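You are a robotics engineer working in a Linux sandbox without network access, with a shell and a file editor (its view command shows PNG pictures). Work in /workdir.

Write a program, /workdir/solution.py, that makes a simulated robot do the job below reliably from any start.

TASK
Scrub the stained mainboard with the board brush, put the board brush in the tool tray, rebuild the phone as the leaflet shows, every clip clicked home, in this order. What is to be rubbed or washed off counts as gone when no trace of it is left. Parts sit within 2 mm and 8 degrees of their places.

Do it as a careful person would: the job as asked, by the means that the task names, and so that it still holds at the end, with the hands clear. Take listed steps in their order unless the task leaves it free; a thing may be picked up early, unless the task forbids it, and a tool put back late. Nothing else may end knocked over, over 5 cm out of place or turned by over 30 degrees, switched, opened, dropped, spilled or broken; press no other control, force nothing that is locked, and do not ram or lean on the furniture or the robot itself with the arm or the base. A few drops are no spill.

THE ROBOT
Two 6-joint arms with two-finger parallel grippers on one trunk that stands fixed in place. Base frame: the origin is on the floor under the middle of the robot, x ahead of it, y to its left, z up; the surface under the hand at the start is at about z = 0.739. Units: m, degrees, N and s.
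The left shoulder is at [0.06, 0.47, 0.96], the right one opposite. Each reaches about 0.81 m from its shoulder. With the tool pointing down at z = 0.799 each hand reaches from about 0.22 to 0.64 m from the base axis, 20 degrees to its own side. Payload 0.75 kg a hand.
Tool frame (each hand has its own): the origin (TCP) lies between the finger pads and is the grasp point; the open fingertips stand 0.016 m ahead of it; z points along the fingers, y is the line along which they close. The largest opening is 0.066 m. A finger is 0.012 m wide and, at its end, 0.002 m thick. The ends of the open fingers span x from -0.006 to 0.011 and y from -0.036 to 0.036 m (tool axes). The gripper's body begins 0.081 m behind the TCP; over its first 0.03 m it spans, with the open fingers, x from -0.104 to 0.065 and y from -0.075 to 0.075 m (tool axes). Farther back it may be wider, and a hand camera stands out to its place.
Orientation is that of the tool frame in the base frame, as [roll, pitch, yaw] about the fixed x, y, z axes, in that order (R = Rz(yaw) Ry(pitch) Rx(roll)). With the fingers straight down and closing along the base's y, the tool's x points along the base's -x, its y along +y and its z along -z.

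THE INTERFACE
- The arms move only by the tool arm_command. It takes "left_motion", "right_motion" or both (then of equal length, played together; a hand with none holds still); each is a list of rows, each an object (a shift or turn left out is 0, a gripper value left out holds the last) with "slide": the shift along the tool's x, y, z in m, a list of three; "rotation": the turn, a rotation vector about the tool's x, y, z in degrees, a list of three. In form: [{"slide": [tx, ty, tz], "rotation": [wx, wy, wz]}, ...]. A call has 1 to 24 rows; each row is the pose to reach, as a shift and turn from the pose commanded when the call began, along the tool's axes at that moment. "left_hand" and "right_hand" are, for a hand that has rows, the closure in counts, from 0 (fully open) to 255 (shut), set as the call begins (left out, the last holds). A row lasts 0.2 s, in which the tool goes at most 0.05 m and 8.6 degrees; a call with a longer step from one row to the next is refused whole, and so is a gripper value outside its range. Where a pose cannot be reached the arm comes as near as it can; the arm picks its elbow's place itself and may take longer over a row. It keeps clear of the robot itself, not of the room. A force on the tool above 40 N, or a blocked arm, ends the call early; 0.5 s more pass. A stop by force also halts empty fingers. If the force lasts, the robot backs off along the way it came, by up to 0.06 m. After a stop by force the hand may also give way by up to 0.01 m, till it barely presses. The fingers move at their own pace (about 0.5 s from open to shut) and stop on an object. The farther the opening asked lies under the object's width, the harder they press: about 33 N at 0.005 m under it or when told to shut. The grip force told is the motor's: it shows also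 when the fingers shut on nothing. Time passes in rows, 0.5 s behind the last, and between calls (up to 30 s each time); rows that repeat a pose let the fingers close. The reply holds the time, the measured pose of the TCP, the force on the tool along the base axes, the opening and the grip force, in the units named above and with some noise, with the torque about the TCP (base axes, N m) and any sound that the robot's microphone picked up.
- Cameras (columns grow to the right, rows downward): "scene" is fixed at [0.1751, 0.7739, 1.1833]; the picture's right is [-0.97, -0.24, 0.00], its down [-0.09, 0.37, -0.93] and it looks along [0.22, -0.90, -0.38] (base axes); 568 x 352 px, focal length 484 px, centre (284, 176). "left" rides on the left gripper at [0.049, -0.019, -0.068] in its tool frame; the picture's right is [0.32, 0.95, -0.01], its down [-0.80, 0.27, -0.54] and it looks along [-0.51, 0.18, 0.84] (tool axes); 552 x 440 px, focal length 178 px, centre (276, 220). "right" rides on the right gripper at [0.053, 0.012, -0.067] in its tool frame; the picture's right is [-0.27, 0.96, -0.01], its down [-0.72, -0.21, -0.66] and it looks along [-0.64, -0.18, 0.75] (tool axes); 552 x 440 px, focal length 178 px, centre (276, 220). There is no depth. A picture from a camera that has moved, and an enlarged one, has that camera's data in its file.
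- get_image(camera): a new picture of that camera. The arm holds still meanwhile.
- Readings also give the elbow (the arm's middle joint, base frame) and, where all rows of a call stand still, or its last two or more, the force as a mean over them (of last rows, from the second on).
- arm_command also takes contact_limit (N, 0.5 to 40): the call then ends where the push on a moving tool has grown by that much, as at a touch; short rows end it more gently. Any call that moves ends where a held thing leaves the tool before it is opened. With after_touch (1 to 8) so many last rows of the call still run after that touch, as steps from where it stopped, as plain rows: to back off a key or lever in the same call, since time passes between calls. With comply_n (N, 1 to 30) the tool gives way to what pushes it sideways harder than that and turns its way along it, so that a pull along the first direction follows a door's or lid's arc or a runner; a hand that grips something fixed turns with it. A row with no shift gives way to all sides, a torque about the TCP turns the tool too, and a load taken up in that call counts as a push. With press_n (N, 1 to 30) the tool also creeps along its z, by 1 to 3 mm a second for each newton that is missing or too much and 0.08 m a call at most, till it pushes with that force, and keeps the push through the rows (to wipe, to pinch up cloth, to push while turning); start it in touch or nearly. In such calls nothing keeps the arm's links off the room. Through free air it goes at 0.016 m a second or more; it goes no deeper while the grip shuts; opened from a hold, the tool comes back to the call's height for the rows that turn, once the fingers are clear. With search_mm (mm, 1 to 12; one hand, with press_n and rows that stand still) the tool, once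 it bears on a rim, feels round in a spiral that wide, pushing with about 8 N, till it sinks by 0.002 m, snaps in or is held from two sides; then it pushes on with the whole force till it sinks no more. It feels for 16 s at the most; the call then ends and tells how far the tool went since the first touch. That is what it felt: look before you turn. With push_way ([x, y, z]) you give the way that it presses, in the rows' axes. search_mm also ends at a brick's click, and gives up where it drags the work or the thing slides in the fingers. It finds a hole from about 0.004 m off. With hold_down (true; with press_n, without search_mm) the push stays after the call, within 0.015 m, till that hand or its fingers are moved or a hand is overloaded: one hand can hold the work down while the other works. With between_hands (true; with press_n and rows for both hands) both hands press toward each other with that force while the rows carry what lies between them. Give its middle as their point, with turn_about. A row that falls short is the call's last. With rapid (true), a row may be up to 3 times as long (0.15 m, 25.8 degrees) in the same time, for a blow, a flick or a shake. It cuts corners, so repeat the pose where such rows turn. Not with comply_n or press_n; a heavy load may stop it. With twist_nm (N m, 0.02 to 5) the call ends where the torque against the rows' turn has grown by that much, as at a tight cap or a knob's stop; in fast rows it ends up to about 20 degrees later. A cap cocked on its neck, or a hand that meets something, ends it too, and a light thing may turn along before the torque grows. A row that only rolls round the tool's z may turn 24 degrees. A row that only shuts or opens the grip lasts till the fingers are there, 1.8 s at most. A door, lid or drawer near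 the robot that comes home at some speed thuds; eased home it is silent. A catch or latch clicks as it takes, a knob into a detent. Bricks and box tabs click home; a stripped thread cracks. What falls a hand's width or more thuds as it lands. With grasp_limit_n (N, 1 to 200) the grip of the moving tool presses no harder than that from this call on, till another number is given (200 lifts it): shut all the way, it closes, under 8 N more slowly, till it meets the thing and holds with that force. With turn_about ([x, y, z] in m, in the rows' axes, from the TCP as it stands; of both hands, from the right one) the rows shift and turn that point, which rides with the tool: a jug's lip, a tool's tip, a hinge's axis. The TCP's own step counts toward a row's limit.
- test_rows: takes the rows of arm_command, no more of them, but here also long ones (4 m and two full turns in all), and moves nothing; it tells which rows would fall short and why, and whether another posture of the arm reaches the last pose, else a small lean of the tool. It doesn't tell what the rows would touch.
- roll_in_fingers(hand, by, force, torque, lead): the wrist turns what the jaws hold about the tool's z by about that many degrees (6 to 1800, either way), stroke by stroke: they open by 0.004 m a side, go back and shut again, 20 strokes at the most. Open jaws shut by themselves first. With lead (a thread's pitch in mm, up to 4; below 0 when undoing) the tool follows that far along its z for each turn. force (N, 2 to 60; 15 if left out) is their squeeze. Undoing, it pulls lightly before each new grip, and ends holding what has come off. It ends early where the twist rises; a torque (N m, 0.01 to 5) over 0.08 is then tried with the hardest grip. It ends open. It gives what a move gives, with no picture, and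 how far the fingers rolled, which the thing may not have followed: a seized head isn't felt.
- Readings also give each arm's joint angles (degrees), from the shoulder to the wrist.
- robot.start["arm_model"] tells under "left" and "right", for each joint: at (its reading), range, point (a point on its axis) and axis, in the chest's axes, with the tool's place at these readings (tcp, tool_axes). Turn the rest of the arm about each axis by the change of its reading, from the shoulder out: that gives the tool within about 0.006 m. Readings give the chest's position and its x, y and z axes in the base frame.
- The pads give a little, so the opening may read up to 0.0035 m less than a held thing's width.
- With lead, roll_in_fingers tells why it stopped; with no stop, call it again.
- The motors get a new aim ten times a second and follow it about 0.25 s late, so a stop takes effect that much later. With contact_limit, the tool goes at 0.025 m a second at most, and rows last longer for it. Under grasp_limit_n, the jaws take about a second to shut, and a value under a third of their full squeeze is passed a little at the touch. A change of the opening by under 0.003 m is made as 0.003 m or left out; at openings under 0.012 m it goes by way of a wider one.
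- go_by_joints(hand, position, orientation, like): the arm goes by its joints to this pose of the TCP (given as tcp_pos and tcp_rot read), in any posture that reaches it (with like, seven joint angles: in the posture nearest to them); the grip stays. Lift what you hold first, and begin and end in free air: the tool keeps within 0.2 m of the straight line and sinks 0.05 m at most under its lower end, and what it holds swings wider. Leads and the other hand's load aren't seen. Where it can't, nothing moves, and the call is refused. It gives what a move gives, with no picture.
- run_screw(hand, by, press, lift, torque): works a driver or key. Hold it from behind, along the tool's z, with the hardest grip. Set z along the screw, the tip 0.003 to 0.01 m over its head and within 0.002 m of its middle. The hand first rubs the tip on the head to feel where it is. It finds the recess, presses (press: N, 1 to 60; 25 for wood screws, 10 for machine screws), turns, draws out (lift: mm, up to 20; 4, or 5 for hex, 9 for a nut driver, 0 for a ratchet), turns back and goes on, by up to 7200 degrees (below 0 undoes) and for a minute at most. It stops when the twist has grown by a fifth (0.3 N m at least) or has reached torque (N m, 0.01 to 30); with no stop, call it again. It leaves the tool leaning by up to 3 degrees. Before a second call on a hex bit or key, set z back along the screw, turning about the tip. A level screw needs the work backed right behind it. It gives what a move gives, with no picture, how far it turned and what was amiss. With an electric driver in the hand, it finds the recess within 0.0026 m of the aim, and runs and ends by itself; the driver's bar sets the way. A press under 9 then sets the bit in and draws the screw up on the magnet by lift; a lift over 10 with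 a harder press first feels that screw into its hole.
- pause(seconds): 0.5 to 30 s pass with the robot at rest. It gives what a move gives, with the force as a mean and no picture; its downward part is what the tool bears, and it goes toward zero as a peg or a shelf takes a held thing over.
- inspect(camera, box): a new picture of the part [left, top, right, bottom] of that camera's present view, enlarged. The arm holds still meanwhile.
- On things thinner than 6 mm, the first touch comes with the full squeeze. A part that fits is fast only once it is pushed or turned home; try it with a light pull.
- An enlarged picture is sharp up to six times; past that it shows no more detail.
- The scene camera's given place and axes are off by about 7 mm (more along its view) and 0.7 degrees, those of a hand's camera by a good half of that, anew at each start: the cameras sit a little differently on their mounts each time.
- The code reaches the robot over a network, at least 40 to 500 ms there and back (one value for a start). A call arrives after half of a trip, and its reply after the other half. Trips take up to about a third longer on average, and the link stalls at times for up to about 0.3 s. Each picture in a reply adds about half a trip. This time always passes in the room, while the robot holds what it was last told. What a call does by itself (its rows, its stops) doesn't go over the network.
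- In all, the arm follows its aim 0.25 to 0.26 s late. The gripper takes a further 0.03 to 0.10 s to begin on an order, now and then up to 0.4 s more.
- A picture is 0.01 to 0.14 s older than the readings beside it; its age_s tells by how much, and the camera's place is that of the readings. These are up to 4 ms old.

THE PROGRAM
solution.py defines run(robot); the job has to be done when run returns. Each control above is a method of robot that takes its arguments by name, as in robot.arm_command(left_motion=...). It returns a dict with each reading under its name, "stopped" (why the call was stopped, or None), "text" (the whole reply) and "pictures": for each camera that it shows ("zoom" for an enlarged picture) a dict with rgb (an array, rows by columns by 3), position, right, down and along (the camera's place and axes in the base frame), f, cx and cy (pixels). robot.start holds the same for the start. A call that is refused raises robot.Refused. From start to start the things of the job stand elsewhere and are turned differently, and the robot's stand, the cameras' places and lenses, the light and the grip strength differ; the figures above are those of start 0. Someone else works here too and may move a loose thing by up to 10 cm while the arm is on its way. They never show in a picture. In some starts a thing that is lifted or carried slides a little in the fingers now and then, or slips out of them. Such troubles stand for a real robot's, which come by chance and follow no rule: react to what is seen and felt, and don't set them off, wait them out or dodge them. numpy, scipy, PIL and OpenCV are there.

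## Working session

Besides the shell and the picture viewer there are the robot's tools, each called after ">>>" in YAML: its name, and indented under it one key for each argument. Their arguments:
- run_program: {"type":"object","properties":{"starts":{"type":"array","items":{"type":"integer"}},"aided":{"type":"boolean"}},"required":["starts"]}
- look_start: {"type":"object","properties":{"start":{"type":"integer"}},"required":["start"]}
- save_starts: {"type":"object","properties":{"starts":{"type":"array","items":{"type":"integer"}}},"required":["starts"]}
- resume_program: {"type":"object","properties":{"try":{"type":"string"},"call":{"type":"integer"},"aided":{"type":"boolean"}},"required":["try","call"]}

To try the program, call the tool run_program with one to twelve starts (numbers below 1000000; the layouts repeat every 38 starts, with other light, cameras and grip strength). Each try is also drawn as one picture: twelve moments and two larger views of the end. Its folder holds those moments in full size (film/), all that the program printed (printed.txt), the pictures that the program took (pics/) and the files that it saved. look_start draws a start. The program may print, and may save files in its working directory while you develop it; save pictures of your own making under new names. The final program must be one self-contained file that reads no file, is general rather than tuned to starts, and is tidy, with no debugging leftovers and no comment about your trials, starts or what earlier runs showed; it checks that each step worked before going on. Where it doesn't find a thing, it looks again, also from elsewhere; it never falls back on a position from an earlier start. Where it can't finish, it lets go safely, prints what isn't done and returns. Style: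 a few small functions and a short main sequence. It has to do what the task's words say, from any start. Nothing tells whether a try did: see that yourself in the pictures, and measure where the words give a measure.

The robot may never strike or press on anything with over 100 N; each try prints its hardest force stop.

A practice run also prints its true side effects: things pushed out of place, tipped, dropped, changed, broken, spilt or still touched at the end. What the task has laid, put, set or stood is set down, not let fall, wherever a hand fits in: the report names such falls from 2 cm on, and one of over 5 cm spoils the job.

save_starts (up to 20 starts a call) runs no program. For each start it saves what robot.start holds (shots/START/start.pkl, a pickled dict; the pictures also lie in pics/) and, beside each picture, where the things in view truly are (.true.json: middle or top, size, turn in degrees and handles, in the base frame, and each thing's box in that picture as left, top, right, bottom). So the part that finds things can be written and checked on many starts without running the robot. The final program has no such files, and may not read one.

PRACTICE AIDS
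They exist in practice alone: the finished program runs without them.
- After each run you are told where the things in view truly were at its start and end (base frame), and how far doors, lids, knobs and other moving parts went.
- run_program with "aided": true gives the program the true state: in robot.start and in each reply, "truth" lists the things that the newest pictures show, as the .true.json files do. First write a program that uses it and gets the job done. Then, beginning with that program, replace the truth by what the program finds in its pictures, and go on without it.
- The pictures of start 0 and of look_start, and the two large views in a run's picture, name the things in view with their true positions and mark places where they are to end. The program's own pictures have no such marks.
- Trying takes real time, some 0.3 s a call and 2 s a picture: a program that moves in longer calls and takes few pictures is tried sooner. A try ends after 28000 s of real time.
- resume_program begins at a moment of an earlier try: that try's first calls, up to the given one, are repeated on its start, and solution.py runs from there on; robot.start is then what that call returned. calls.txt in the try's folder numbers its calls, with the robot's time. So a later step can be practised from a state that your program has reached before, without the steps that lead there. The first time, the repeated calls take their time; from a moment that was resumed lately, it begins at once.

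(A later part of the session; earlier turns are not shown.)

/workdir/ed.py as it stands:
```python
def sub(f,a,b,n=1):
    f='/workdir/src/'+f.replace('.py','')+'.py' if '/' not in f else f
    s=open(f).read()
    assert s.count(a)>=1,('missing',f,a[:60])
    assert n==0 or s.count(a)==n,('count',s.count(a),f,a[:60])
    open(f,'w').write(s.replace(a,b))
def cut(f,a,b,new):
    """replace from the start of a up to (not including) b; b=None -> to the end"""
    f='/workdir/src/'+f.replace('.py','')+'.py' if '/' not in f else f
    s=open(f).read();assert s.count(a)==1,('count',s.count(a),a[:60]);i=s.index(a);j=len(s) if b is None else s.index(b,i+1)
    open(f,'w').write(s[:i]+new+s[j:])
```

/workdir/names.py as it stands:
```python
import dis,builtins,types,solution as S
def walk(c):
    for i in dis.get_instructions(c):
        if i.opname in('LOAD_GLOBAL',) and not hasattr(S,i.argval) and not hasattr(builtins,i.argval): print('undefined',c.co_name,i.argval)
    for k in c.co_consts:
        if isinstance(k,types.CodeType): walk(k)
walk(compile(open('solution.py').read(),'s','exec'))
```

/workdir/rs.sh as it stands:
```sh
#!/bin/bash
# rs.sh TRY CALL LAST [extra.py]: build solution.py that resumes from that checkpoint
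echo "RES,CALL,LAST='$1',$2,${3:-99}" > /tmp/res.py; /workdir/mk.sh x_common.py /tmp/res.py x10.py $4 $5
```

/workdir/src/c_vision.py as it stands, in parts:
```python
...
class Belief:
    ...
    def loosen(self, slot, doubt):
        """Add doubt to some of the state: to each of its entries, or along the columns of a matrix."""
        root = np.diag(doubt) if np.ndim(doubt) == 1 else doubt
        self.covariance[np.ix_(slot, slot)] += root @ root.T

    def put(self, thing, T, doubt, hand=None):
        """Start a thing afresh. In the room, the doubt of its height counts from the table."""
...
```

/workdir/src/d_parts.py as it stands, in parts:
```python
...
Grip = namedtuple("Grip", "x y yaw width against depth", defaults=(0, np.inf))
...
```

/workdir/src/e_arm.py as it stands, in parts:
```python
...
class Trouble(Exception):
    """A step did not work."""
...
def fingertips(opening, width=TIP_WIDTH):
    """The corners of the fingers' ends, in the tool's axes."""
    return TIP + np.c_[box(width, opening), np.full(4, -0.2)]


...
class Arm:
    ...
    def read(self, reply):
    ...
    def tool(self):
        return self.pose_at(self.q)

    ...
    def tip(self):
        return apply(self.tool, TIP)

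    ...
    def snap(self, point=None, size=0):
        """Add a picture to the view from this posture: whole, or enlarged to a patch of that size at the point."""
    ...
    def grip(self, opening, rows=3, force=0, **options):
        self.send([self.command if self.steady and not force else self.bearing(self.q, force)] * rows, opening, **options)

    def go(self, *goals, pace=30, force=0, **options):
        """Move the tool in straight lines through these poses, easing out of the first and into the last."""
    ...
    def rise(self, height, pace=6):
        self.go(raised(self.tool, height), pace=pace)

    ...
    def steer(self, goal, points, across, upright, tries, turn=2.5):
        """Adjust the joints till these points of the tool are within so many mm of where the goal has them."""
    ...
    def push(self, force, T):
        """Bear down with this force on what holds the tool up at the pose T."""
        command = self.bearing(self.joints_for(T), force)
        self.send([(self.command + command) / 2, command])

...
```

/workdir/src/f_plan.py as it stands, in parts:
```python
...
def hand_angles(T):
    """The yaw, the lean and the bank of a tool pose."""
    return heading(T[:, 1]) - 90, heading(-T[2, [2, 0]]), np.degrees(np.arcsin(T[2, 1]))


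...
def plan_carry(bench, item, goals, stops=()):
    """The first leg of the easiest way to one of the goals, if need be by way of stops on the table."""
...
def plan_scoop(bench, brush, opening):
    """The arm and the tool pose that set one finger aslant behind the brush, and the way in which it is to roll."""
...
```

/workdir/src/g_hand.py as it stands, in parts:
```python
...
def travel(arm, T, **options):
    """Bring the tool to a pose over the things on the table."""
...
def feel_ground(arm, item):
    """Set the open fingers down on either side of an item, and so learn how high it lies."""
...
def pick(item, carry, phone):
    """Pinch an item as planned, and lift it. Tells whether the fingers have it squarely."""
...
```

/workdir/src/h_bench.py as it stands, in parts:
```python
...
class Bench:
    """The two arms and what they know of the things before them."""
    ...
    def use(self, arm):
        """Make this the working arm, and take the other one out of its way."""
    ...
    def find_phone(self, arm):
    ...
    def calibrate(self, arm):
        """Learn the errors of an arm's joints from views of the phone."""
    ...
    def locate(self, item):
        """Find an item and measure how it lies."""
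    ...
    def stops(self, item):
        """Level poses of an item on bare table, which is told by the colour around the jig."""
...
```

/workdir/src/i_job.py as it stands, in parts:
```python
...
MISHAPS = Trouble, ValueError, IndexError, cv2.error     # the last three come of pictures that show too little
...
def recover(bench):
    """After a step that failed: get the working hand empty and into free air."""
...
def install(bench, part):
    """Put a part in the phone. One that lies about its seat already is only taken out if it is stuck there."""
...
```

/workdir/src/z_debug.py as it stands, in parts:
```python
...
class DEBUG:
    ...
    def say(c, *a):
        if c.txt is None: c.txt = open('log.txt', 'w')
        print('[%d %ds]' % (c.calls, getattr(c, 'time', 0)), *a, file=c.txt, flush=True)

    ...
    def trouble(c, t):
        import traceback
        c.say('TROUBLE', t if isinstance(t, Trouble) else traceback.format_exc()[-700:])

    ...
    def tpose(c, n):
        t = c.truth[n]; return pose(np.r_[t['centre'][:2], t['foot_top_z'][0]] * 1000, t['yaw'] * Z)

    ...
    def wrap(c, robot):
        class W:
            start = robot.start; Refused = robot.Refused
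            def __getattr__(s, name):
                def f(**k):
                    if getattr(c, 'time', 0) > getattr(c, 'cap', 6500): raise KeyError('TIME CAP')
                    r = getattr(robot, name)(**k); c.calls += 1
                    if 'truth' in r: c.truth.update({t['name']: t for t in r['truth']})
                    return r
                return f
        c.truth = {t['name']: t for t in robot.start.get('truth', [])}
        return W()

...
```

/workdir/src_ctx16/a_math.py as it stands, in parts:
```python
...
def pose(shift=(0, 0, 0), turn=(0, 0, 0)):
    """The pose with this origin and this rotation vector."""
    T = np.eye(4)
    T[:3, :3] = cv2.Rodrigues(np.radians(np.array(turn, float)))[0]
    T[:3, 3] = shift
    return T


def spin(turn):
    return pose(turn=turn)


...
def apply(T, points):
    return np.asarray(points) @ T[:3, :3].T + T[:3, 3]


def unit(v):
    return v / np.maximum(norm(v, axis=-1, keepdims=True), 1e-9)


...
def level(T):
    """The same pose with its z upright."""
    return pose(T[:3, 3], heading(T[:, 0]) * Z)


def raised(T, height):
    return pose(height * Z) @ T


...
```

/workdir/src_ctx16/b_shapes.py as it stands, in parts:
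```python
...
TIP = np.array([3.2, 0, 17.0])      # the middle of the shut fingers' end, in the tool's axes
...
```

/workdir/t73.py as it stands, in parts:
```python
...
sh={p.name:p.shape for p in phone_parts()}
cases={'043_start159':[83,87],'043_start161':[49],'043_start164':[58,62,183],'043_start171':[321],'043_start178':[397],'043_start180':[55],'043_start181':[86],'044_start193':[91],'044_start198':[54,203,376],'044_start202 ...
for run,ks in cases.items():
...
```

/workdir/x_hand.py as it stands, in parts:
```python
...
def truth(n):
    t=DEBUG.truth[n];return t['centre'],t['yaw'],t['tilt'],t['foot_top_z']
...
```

View /workdir/v/a.png

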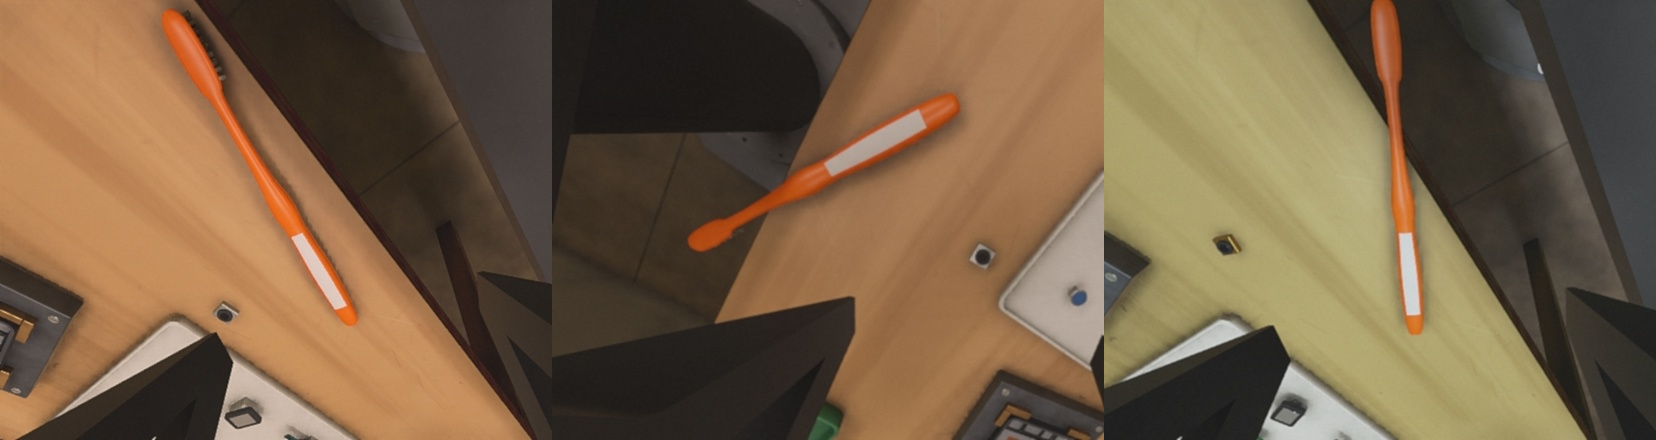

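```bash
cd /workdir
cat > x14.py <<'EOF'

job=main
def turn_release(b,br,grip,waist,depth,bank,wide=6):
    global HANDLE_GRIPS
    HANDLE_GRIPS=[grip]*2;br.grips=[grip];br.waist,br.depth=waist,depth
    c=plan_carry(b,br,raised(b.stops(br),10)@spin(bank*X))
    if c.arm is None: raise Trouble('no plan')
    say('plan',np.round(hand_angles(c.start)),np.round(hand_angles(c.end)));arm=b.use(c.arm);pick(br,c,b.phone)
    travel(arm,raised(c.end,12));arm.steer(raised(c.end,10),[TIP],3,2,5)
    arm.rise(b.belief.table+9-arm.tip[2],pace=3);arm.push(2,arm.tool);say('down %.1f'%(arm.tip[2]-b.belief.table),np.round(hand_angles(arm.tool)),arm.force,arm.opening)
    arm.push(0,arm.tool);arm.snap();say('held',DEBUG.truth['board brush']['tilt'])
    arm.load=None;b.belief.put(br,level(br.place),np.full(6,3));arm.grip(arm.opening+wide);arm.snap();say('open',DEBUG.truth['board brush']['tilt'],'%.1f'%(arm.tip[2]-b.belief.table))
    arm.go(pose(-25*unit(arm.tool[:3,2]*[1,1,0])+1*Z)@arm.tool,pace=4);arm.rise(15)
def scoop2(b,br):
    arm,T,way=plan_scoop(b,br,45)
    travel(b.use(arm),raised(T,22),opening=45);arm.steer(raised(T,20),fingertips(45,0),1.5,2,6);feel_ground(arm,br)
    T=arm.tool;arm.go(pose(11*way)@T,pace=2.5,force=.5);say('in',arm.tip-apply(T,TIP));T=arm.tool
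    arm.go(*[pose(a*way+u*Z)@T for a,u in ((1,5),(4,10),(9,13),(14,14),(8,28))],pace=2.5)
def main(robot):
    global T0
    T0=time.time();c=np.array(DEBUG.truth['board brush']['centre'][:2]) if 'board brush' in DEBUG.truth else np.zeros(2)
    if min(norm(c-p) for p in ((.395,.081),(.334,.058)))>.0015: return job(robot)
    b=Bench(robot)
    for arm in b.arms: b.belief.loosen(arm.slot,b.belief.ARM_DOUBT)
    b.find_phone(b.use(b.arms[1]))
    for arm in b.arms[::-1]:
        b.calibrate(b.use(arm));arm.fence=b.phone.pose[1,3]-420
    br=b.brush;b.belief.put(br,tpose('board brush'),np.ones(6));br.loose=True;n={0:0,90:0,180:0}
    while time.time()-T0<4200:
        try:
            b.locate(br);r=abs(br.roll);s=np.sign(br.roll);k=n[r];n[r]+=1;say('STATE',br.roll,DEBUG.truth['board brush']['tilt']);br.misses,br.sightings=[],[]
            if r==0: say('DO topple');turn_release(b,br,Grip(-15,0,0,12),8,5,55*(-1)**k)
            elif r==180: say('DO back',k%2);turn_release(b,br,*[(Grip(76,0,0,10),12,4),(Grip(-55,0,0,12),9,3)][k%2],58*(-1)**(k//2))
            elif k%4==1: say('DO scoop');scoop2(b,br)
            else: say('DO side',k%4);turn_release(b,br,*[(Grip(42,0,0,6),6,3),0,(Grip(20,0,0,7),6,3),(Grip(-15,0,0,9),7,1)][k%4],-60*s)
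        except MISHAPS as e:
            DEBUG.trouble(e)
            with suppress(*MISHAPS): recover(b)
EOF
python3 - <<'EOF'
import sys; sys.path.insert(0,'/workdir')
from ed import *
sub('z_debug',"if getattr(c, 'time', 0) > getattr(c, 'cap', 6500):","if time.time() - c.t0 > getattr(c, 'cap', 6600):")
sub('z_debug',"        c.truth = {t['name']","        c.t0 = time.time()\n        c.truth = {t['name']")
EOF
./rs.sh x 0 99 x14.py; python3 names.py; cat > /tmp/s.py <<'EOF'
import sys;sys.path.insert(0,'/workdir');sys.argv=['x','044_start198','coin','finger','scrub']
exec(open('/workdir/smoke.py').read())
br=b.brush;S.pick=pk
for roll,a in ((0,(Grip(-15,0,0,12),8,5,55)),(90,(Grip(42,0,0,6),6,3,-60)),(180,(Grip(76,0,0,10),12,4,58))):
    br.roll=roll;br.shape=br.sides[roll];br.pose[2,3]=b.belief.table;b.locate(br);S.turn_release(b,br,*a);print('ok')
S.scoop2(b,br)
p=b.parts[0];b.belief.put(p,b.phone.pose@pose([-40,0,3.4]),np.ones(6));p.laid=False
try: install(b,p)
except Trouble as e: print(e)
EOF
timeout 200 python3 -u /tmp/s.py 2>&1 | tail
```

```text
undefined main T0
undefined main T0
                                                                                  ~~~~~~~~~~~~~~^^^^^^^^^
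  File "/workdir/solution.py", line 2492, in turn_release
    c=plan_carry(b,br,raised(b.stops(br),10)@spin(bank*X))
  File "/workdir/solution.py", line 1375, in plan_carry
    starts, widths, against, here = grasps(bench, item)
                                    ~~~~~~^^^^^^^^^^^^^
  File "/workdir/solution.py", line 1336, in grasps
    bottom = item.foot + 0.2 if at_corners else floor + abs(slope) * grip.width / 2 + 0.75 * item.chunky
                                                                                             ^^^^^^^^^^^
AttributeError: 'Item' object has no attribute 'chunky'
```

```bash
cd /workdir && ls && wc -l src/*.py && cat smoke.py && cat /tmp/s.py && cat x14.py
```

```text
a3.py
a4.py
a5.py
b1.py
b10.py
b2.py
b3.py
b4.py
b5.py
b6.py
b7.py
b8.py
b9.py
ba.py
d36.py
e1.py
ed.py
f1.py
f2.py
f3.py
f4.py
geo.py
insp.pkl
kin.py
lg.py
lib0.py
lib1.py
lt.sh
m1.py
m2.py
mf.py
mk.sh
mont.py
names.py
off.py
parts0.py
pg.py
pics
rs.sh
runs
sh.sh
shots
sm.sh
smoke.py
solution.py
spots0.pkl
spots1.pkl
src
src_ctx10
src_ctx11
src_ctx12
src_ctx13
src_ctx14
src_ctx15
src_ctx16
src_ctx4
src_ctx7
src_ctx8
src_ctx9
st.py
start0
t1.py
t10.py
t11.py
t12.py
t13.py
t14.py
t15.py
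t16.py
t17.py
t18.py
t19.py
t2.py
t20.py
t21.py
t22.py
t23.py
t24.py
t3.py
t30.py
t31.py
t32.py
t33.py
t34.py
t35.py
t36.py
t37.py
t38.py
t39.py
t4.py
t40.py
t41.py
t42.py
t43.py
t44.py
t45.py
t46.py
t47.py
t48.py
t49.py
t5.py
t50.py
t51.py
t52.py
t53.py
t54.py
t55.py
t56.py
t57.py
t58.py
t59.py
t6.py
t60.py
t61.py
t62.py
t63.py
t63b.py
t64.py
t65.py
t66.py
t67.py
t68.py
t69.py
t7.py
t70.py
t71.py
t72.py
t73.py
t8.py
t9.py
truth.py
v
x1.py
x10.py
x11.py
x12.py
x13.py
x14.py
x2.py
x3.py
x4.py
x5.py
x6.py
x7.py
x8.py
x9.py
x_common.py
x_hand.py
   128 src/a_math.py
   236 src/b_shapes.py
   472 src/c_vision.py
    82 src/d_parts.py
   311 src/e_arm.py
   212 src/f_plan.py
   296 src/g_hand.py
   317 src/h_bench.py
   224 src/i_job.py
   175 src/z_debug.py
  2453 total
"""run the steps on a kinematic fake robot, to catch crashes"""
import solution as S
from off import *
import traceback,time,os
run=sys.argv[1];b=ck(run,1);truth=dict(DEBUG.truth);os.chdir('/tmp')
rng=np.random.default_rng(0);img=np.uint8(rng.uniform(100,140,(440,552,3)))
state={'w':10}
class Fake:
    class Refused(Exception): pass
    def __getattr__(s,name):
        def f(**k):
            side=k.get('hand') or k.get('camera') or ('left' if 'left_motion' in k else 'right' if 'right_motion' in k else b.arm.side)
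            A=[a for a in b.arms if a.side==side][0];q=A.q;op=A.opening
            if name=='arm_command':
                m=k[side+'_motion'][-1];c=inverse(side,forward(side,A.command)@pose(np.array(m['slide'])*1000,m['rotation']))
                d=c-A.lead(q);band=A.friction*A.dead_band(q);q=c-(A.lead(c)-c)-np.clip(d,-band,band)
                if side+'_hand' in k: op=max(66*(1-k[side+'_hand']/255),state['w']-.7 if 'grasp_limit_n' in k else 0)
            if name=='go_by_joints': c=np.delete(k['like'],2);q=c-(A.lead(c)-c)
            T=forward(side,q);E=T@A.given_mount
            p=dict(rgb=img,f=178.,cx=276.,cy=220.,position=E[:3,3]/1000,right=E[:3,0],down=E[:3,1],along=E[:3,2])
            r={'text':'','stopped':None,'time_s':1,'pictures':{side:p,'zoom':p}}
            for n,v in (('joint angles',np.insert(q,2,0)),('tcp_pos',T[:3,3]/1000),('tcp_rot',Rotation.from_matrix(T[:3,:3]).as_euler('xyz',degrees=True)),('contact_force',[0,0,0]),('moment',[0,0,0]),('opening',op/1000),('finger_force',0)): r[side+'_'+n]=v
            return r
        return f
b.post_yaw=truth["stained mainboard"]["yaw"];new=phone_parts();b.parts=new;b.brush.grips=HEAD_GRIP
for a in b.arms: a.robot=Fake()
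def obs(self,arm,view,thing,least=0,hints=0): thing.seen=self.expect(arm,thing)[0];return .8
S.Belief.observe=obs;S.Arm.hints=lambda *a,**k:[None]
def loc(self,item):
    self.belief.put(item,level(item.pose) if item.pose is not None else true_pose(b,truth,item.name),np.ones(6));item.clutter=lambda P:0
S.Bench.locate=loc
op=S.pick
def pk(item,carry,ph): state['w']=carry.width;return op(item,carry,ph)
S.pick=pk
S.triangulate=lambda shape,sights,T,*a:(.8,T)
opr=S.press
def pr(arm,l): opr(arm,l);arm.clicks+=1
S.press=pr
for name,f,p in steps(b)[1:]:
    if f is stow or len(sys.argv)>2 and not any(w in name for w in sys.argv[2:]) or p.name not in truth: continue
    t=time.time()
    try: f(b,p);print(name,'ok %.0fs'%(time.time()-t))
    except Trouble as e: print(name,e,'%.0fs'%(time.time()-t));recover(b)
    except Exception: print(name,traceback.format_exc()[-800:])
import sys;sys.path.insert(0,'/workdir');sys.argv=['x','044_start198','coin','finger','scrub']
exec(open('/workdir/smoke.py').read())
br=b.brush;S.pick=pk
for roll,a in ((0,(Grip(-15,0,0,12),8,5,55)),(90,(Grip(42,0,0,6),6,3,-60)),(180,(Grip(76,0,0,10),12,4,58))):
    br.roll=roll;br.shape=br.sides[roll];br.pose[2,3]=b.belief.table;b.locate(br);S.turn_release(b,br,*a);print('ok')
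S.scoop2(b,br)
p=b.parts[0];b.belief.put(p,b.phone.pose@pose([-40,0,3.4]),np.ones(6));p.laid=False
try: install(b,p)
except Trouble as e: print(e)

job=main
def turn_release(b,br,grip,waist,depth,bank,wide=6):
    global HANDLE_GRIPS
    HANDLE_GRIPS=[grip]*2;br.grips=[grip];br.waist,br.depth=waist,depth
    c=plan_carry(b,br,raised(b.stops(br),10)@spin(bank*X))
    if c.arm is None: raise Trouble('no plan')
    say('plan',np.round(hand_angles(c.start)),np.round(hand_angles(c.end)));arm=b.use(c.arm);pick(br,c,b.phone)
    travel(arm,raised(c.end,12));arm.steer(raised(c.end,10),[TIP],3,2,5)
    arm.rise(b.belief.table+9-arm.tip[2],pace=3);arm.push(2,arm.tool);say('down %.1f'%(arm.tip[2]-b.belief.table),np.round(hand_angles(arm.tool)),arm.force,arm.opening)
    arm.push(0,arm.tool);arm.snap();say('held',DEBUG.truth['board brush']['tilt'])
    arm.load=None;b.belief.put(br,level(br.place),np.full(6,3));arm.grip(arm.opening+wide);arm.snap();say('open',DEBUG.truth['board brush']['tilt'],'%.1f'%(arm.tip[2]-b.belief.table))
    arm.go(pose(-25*unit(arm.tool[:3,2]*[1,1,0])+1*Z)@arm.tool,pace=4);arm.rise(15)
def scoop2(b,br):
    arm,T,way=plan_scoop(b,br,45)
    travel(b.use(arm),raised(T,22),opening=45);arm.steer(raised(T,20),fingertips(45,0),1.5,2,6);feel_ground(arm,br)
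    T=arm.tool;arm.go(pose(11*way)@T,pace=2.5,force=.5);say('in',arm.tip-apply(T,TIP));T=arm.tool
    arm.go(*[pose(a*way+u*Z)@T for a,u in ((1,5),(4,10),(9,13),(14,14),(8,28))],pace=2.5)
def main(robot):
    global T0
    T0=time.time();c=np.array(DEBUG.truth['board brush']['centre'][:2]) if 'board brush' in DEBUG.truth else np.zeros(2)
    if min(norm(c-p) for p in ((.395,.081),(.334,.058)))>.0015: return job(robot)
    b=Bench(robot)
    for arm in b.arms: b.belief.loosen(arm.slot,b.belief.ARM_DOUBT)
    b.find_phone(b.use(b.arms[1]))
    for arm in b.arms[::-1]:
        b.calibrate(b.use(arm));arm.fence=b.phone.pose[1,3]-420
    br=b.brush;b.belief.put(br,tpose('board brush'),np.ones(6));br.loose=True;n={0:0,90:0,180:0}
    while time.time()-T0<4200:
        try:
            b.locate(br);r=abs(br.roll);s=np.sign(br.roll);k=n[r];n[r]+=1;say('STATE',br.roll,DEBUG.truth['board brush']['tilt']);br.misses,br.sightings=[],[]
            if r==0: say('DO topple');turn_release(b,br,Grip(-15,0,0,12),8,5,55*(-1)**k)
            elif r==180: say('DO back',k%2);turn_release(b,br,*[(Grip(76,0,0,10),12,4),(Grip(-55,0,0,12),9,3)][k%2],58*(-1)**(k//2))
            elif k%4==1: say('DO scoop');scoop2(b,br)
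            else: say('DO side',k%4);turn_release(b,br,*[(Grip(42,0,0,6),6,3),0,(Grip(20,0,0,7),6,3),(Grip(-15,0,0,9),7,1)][k%4],-60*s)
        except MISHAPS as e:
            DEBUG.trouble(e)
            with suppress(*MISHAPS): recover(b)
```

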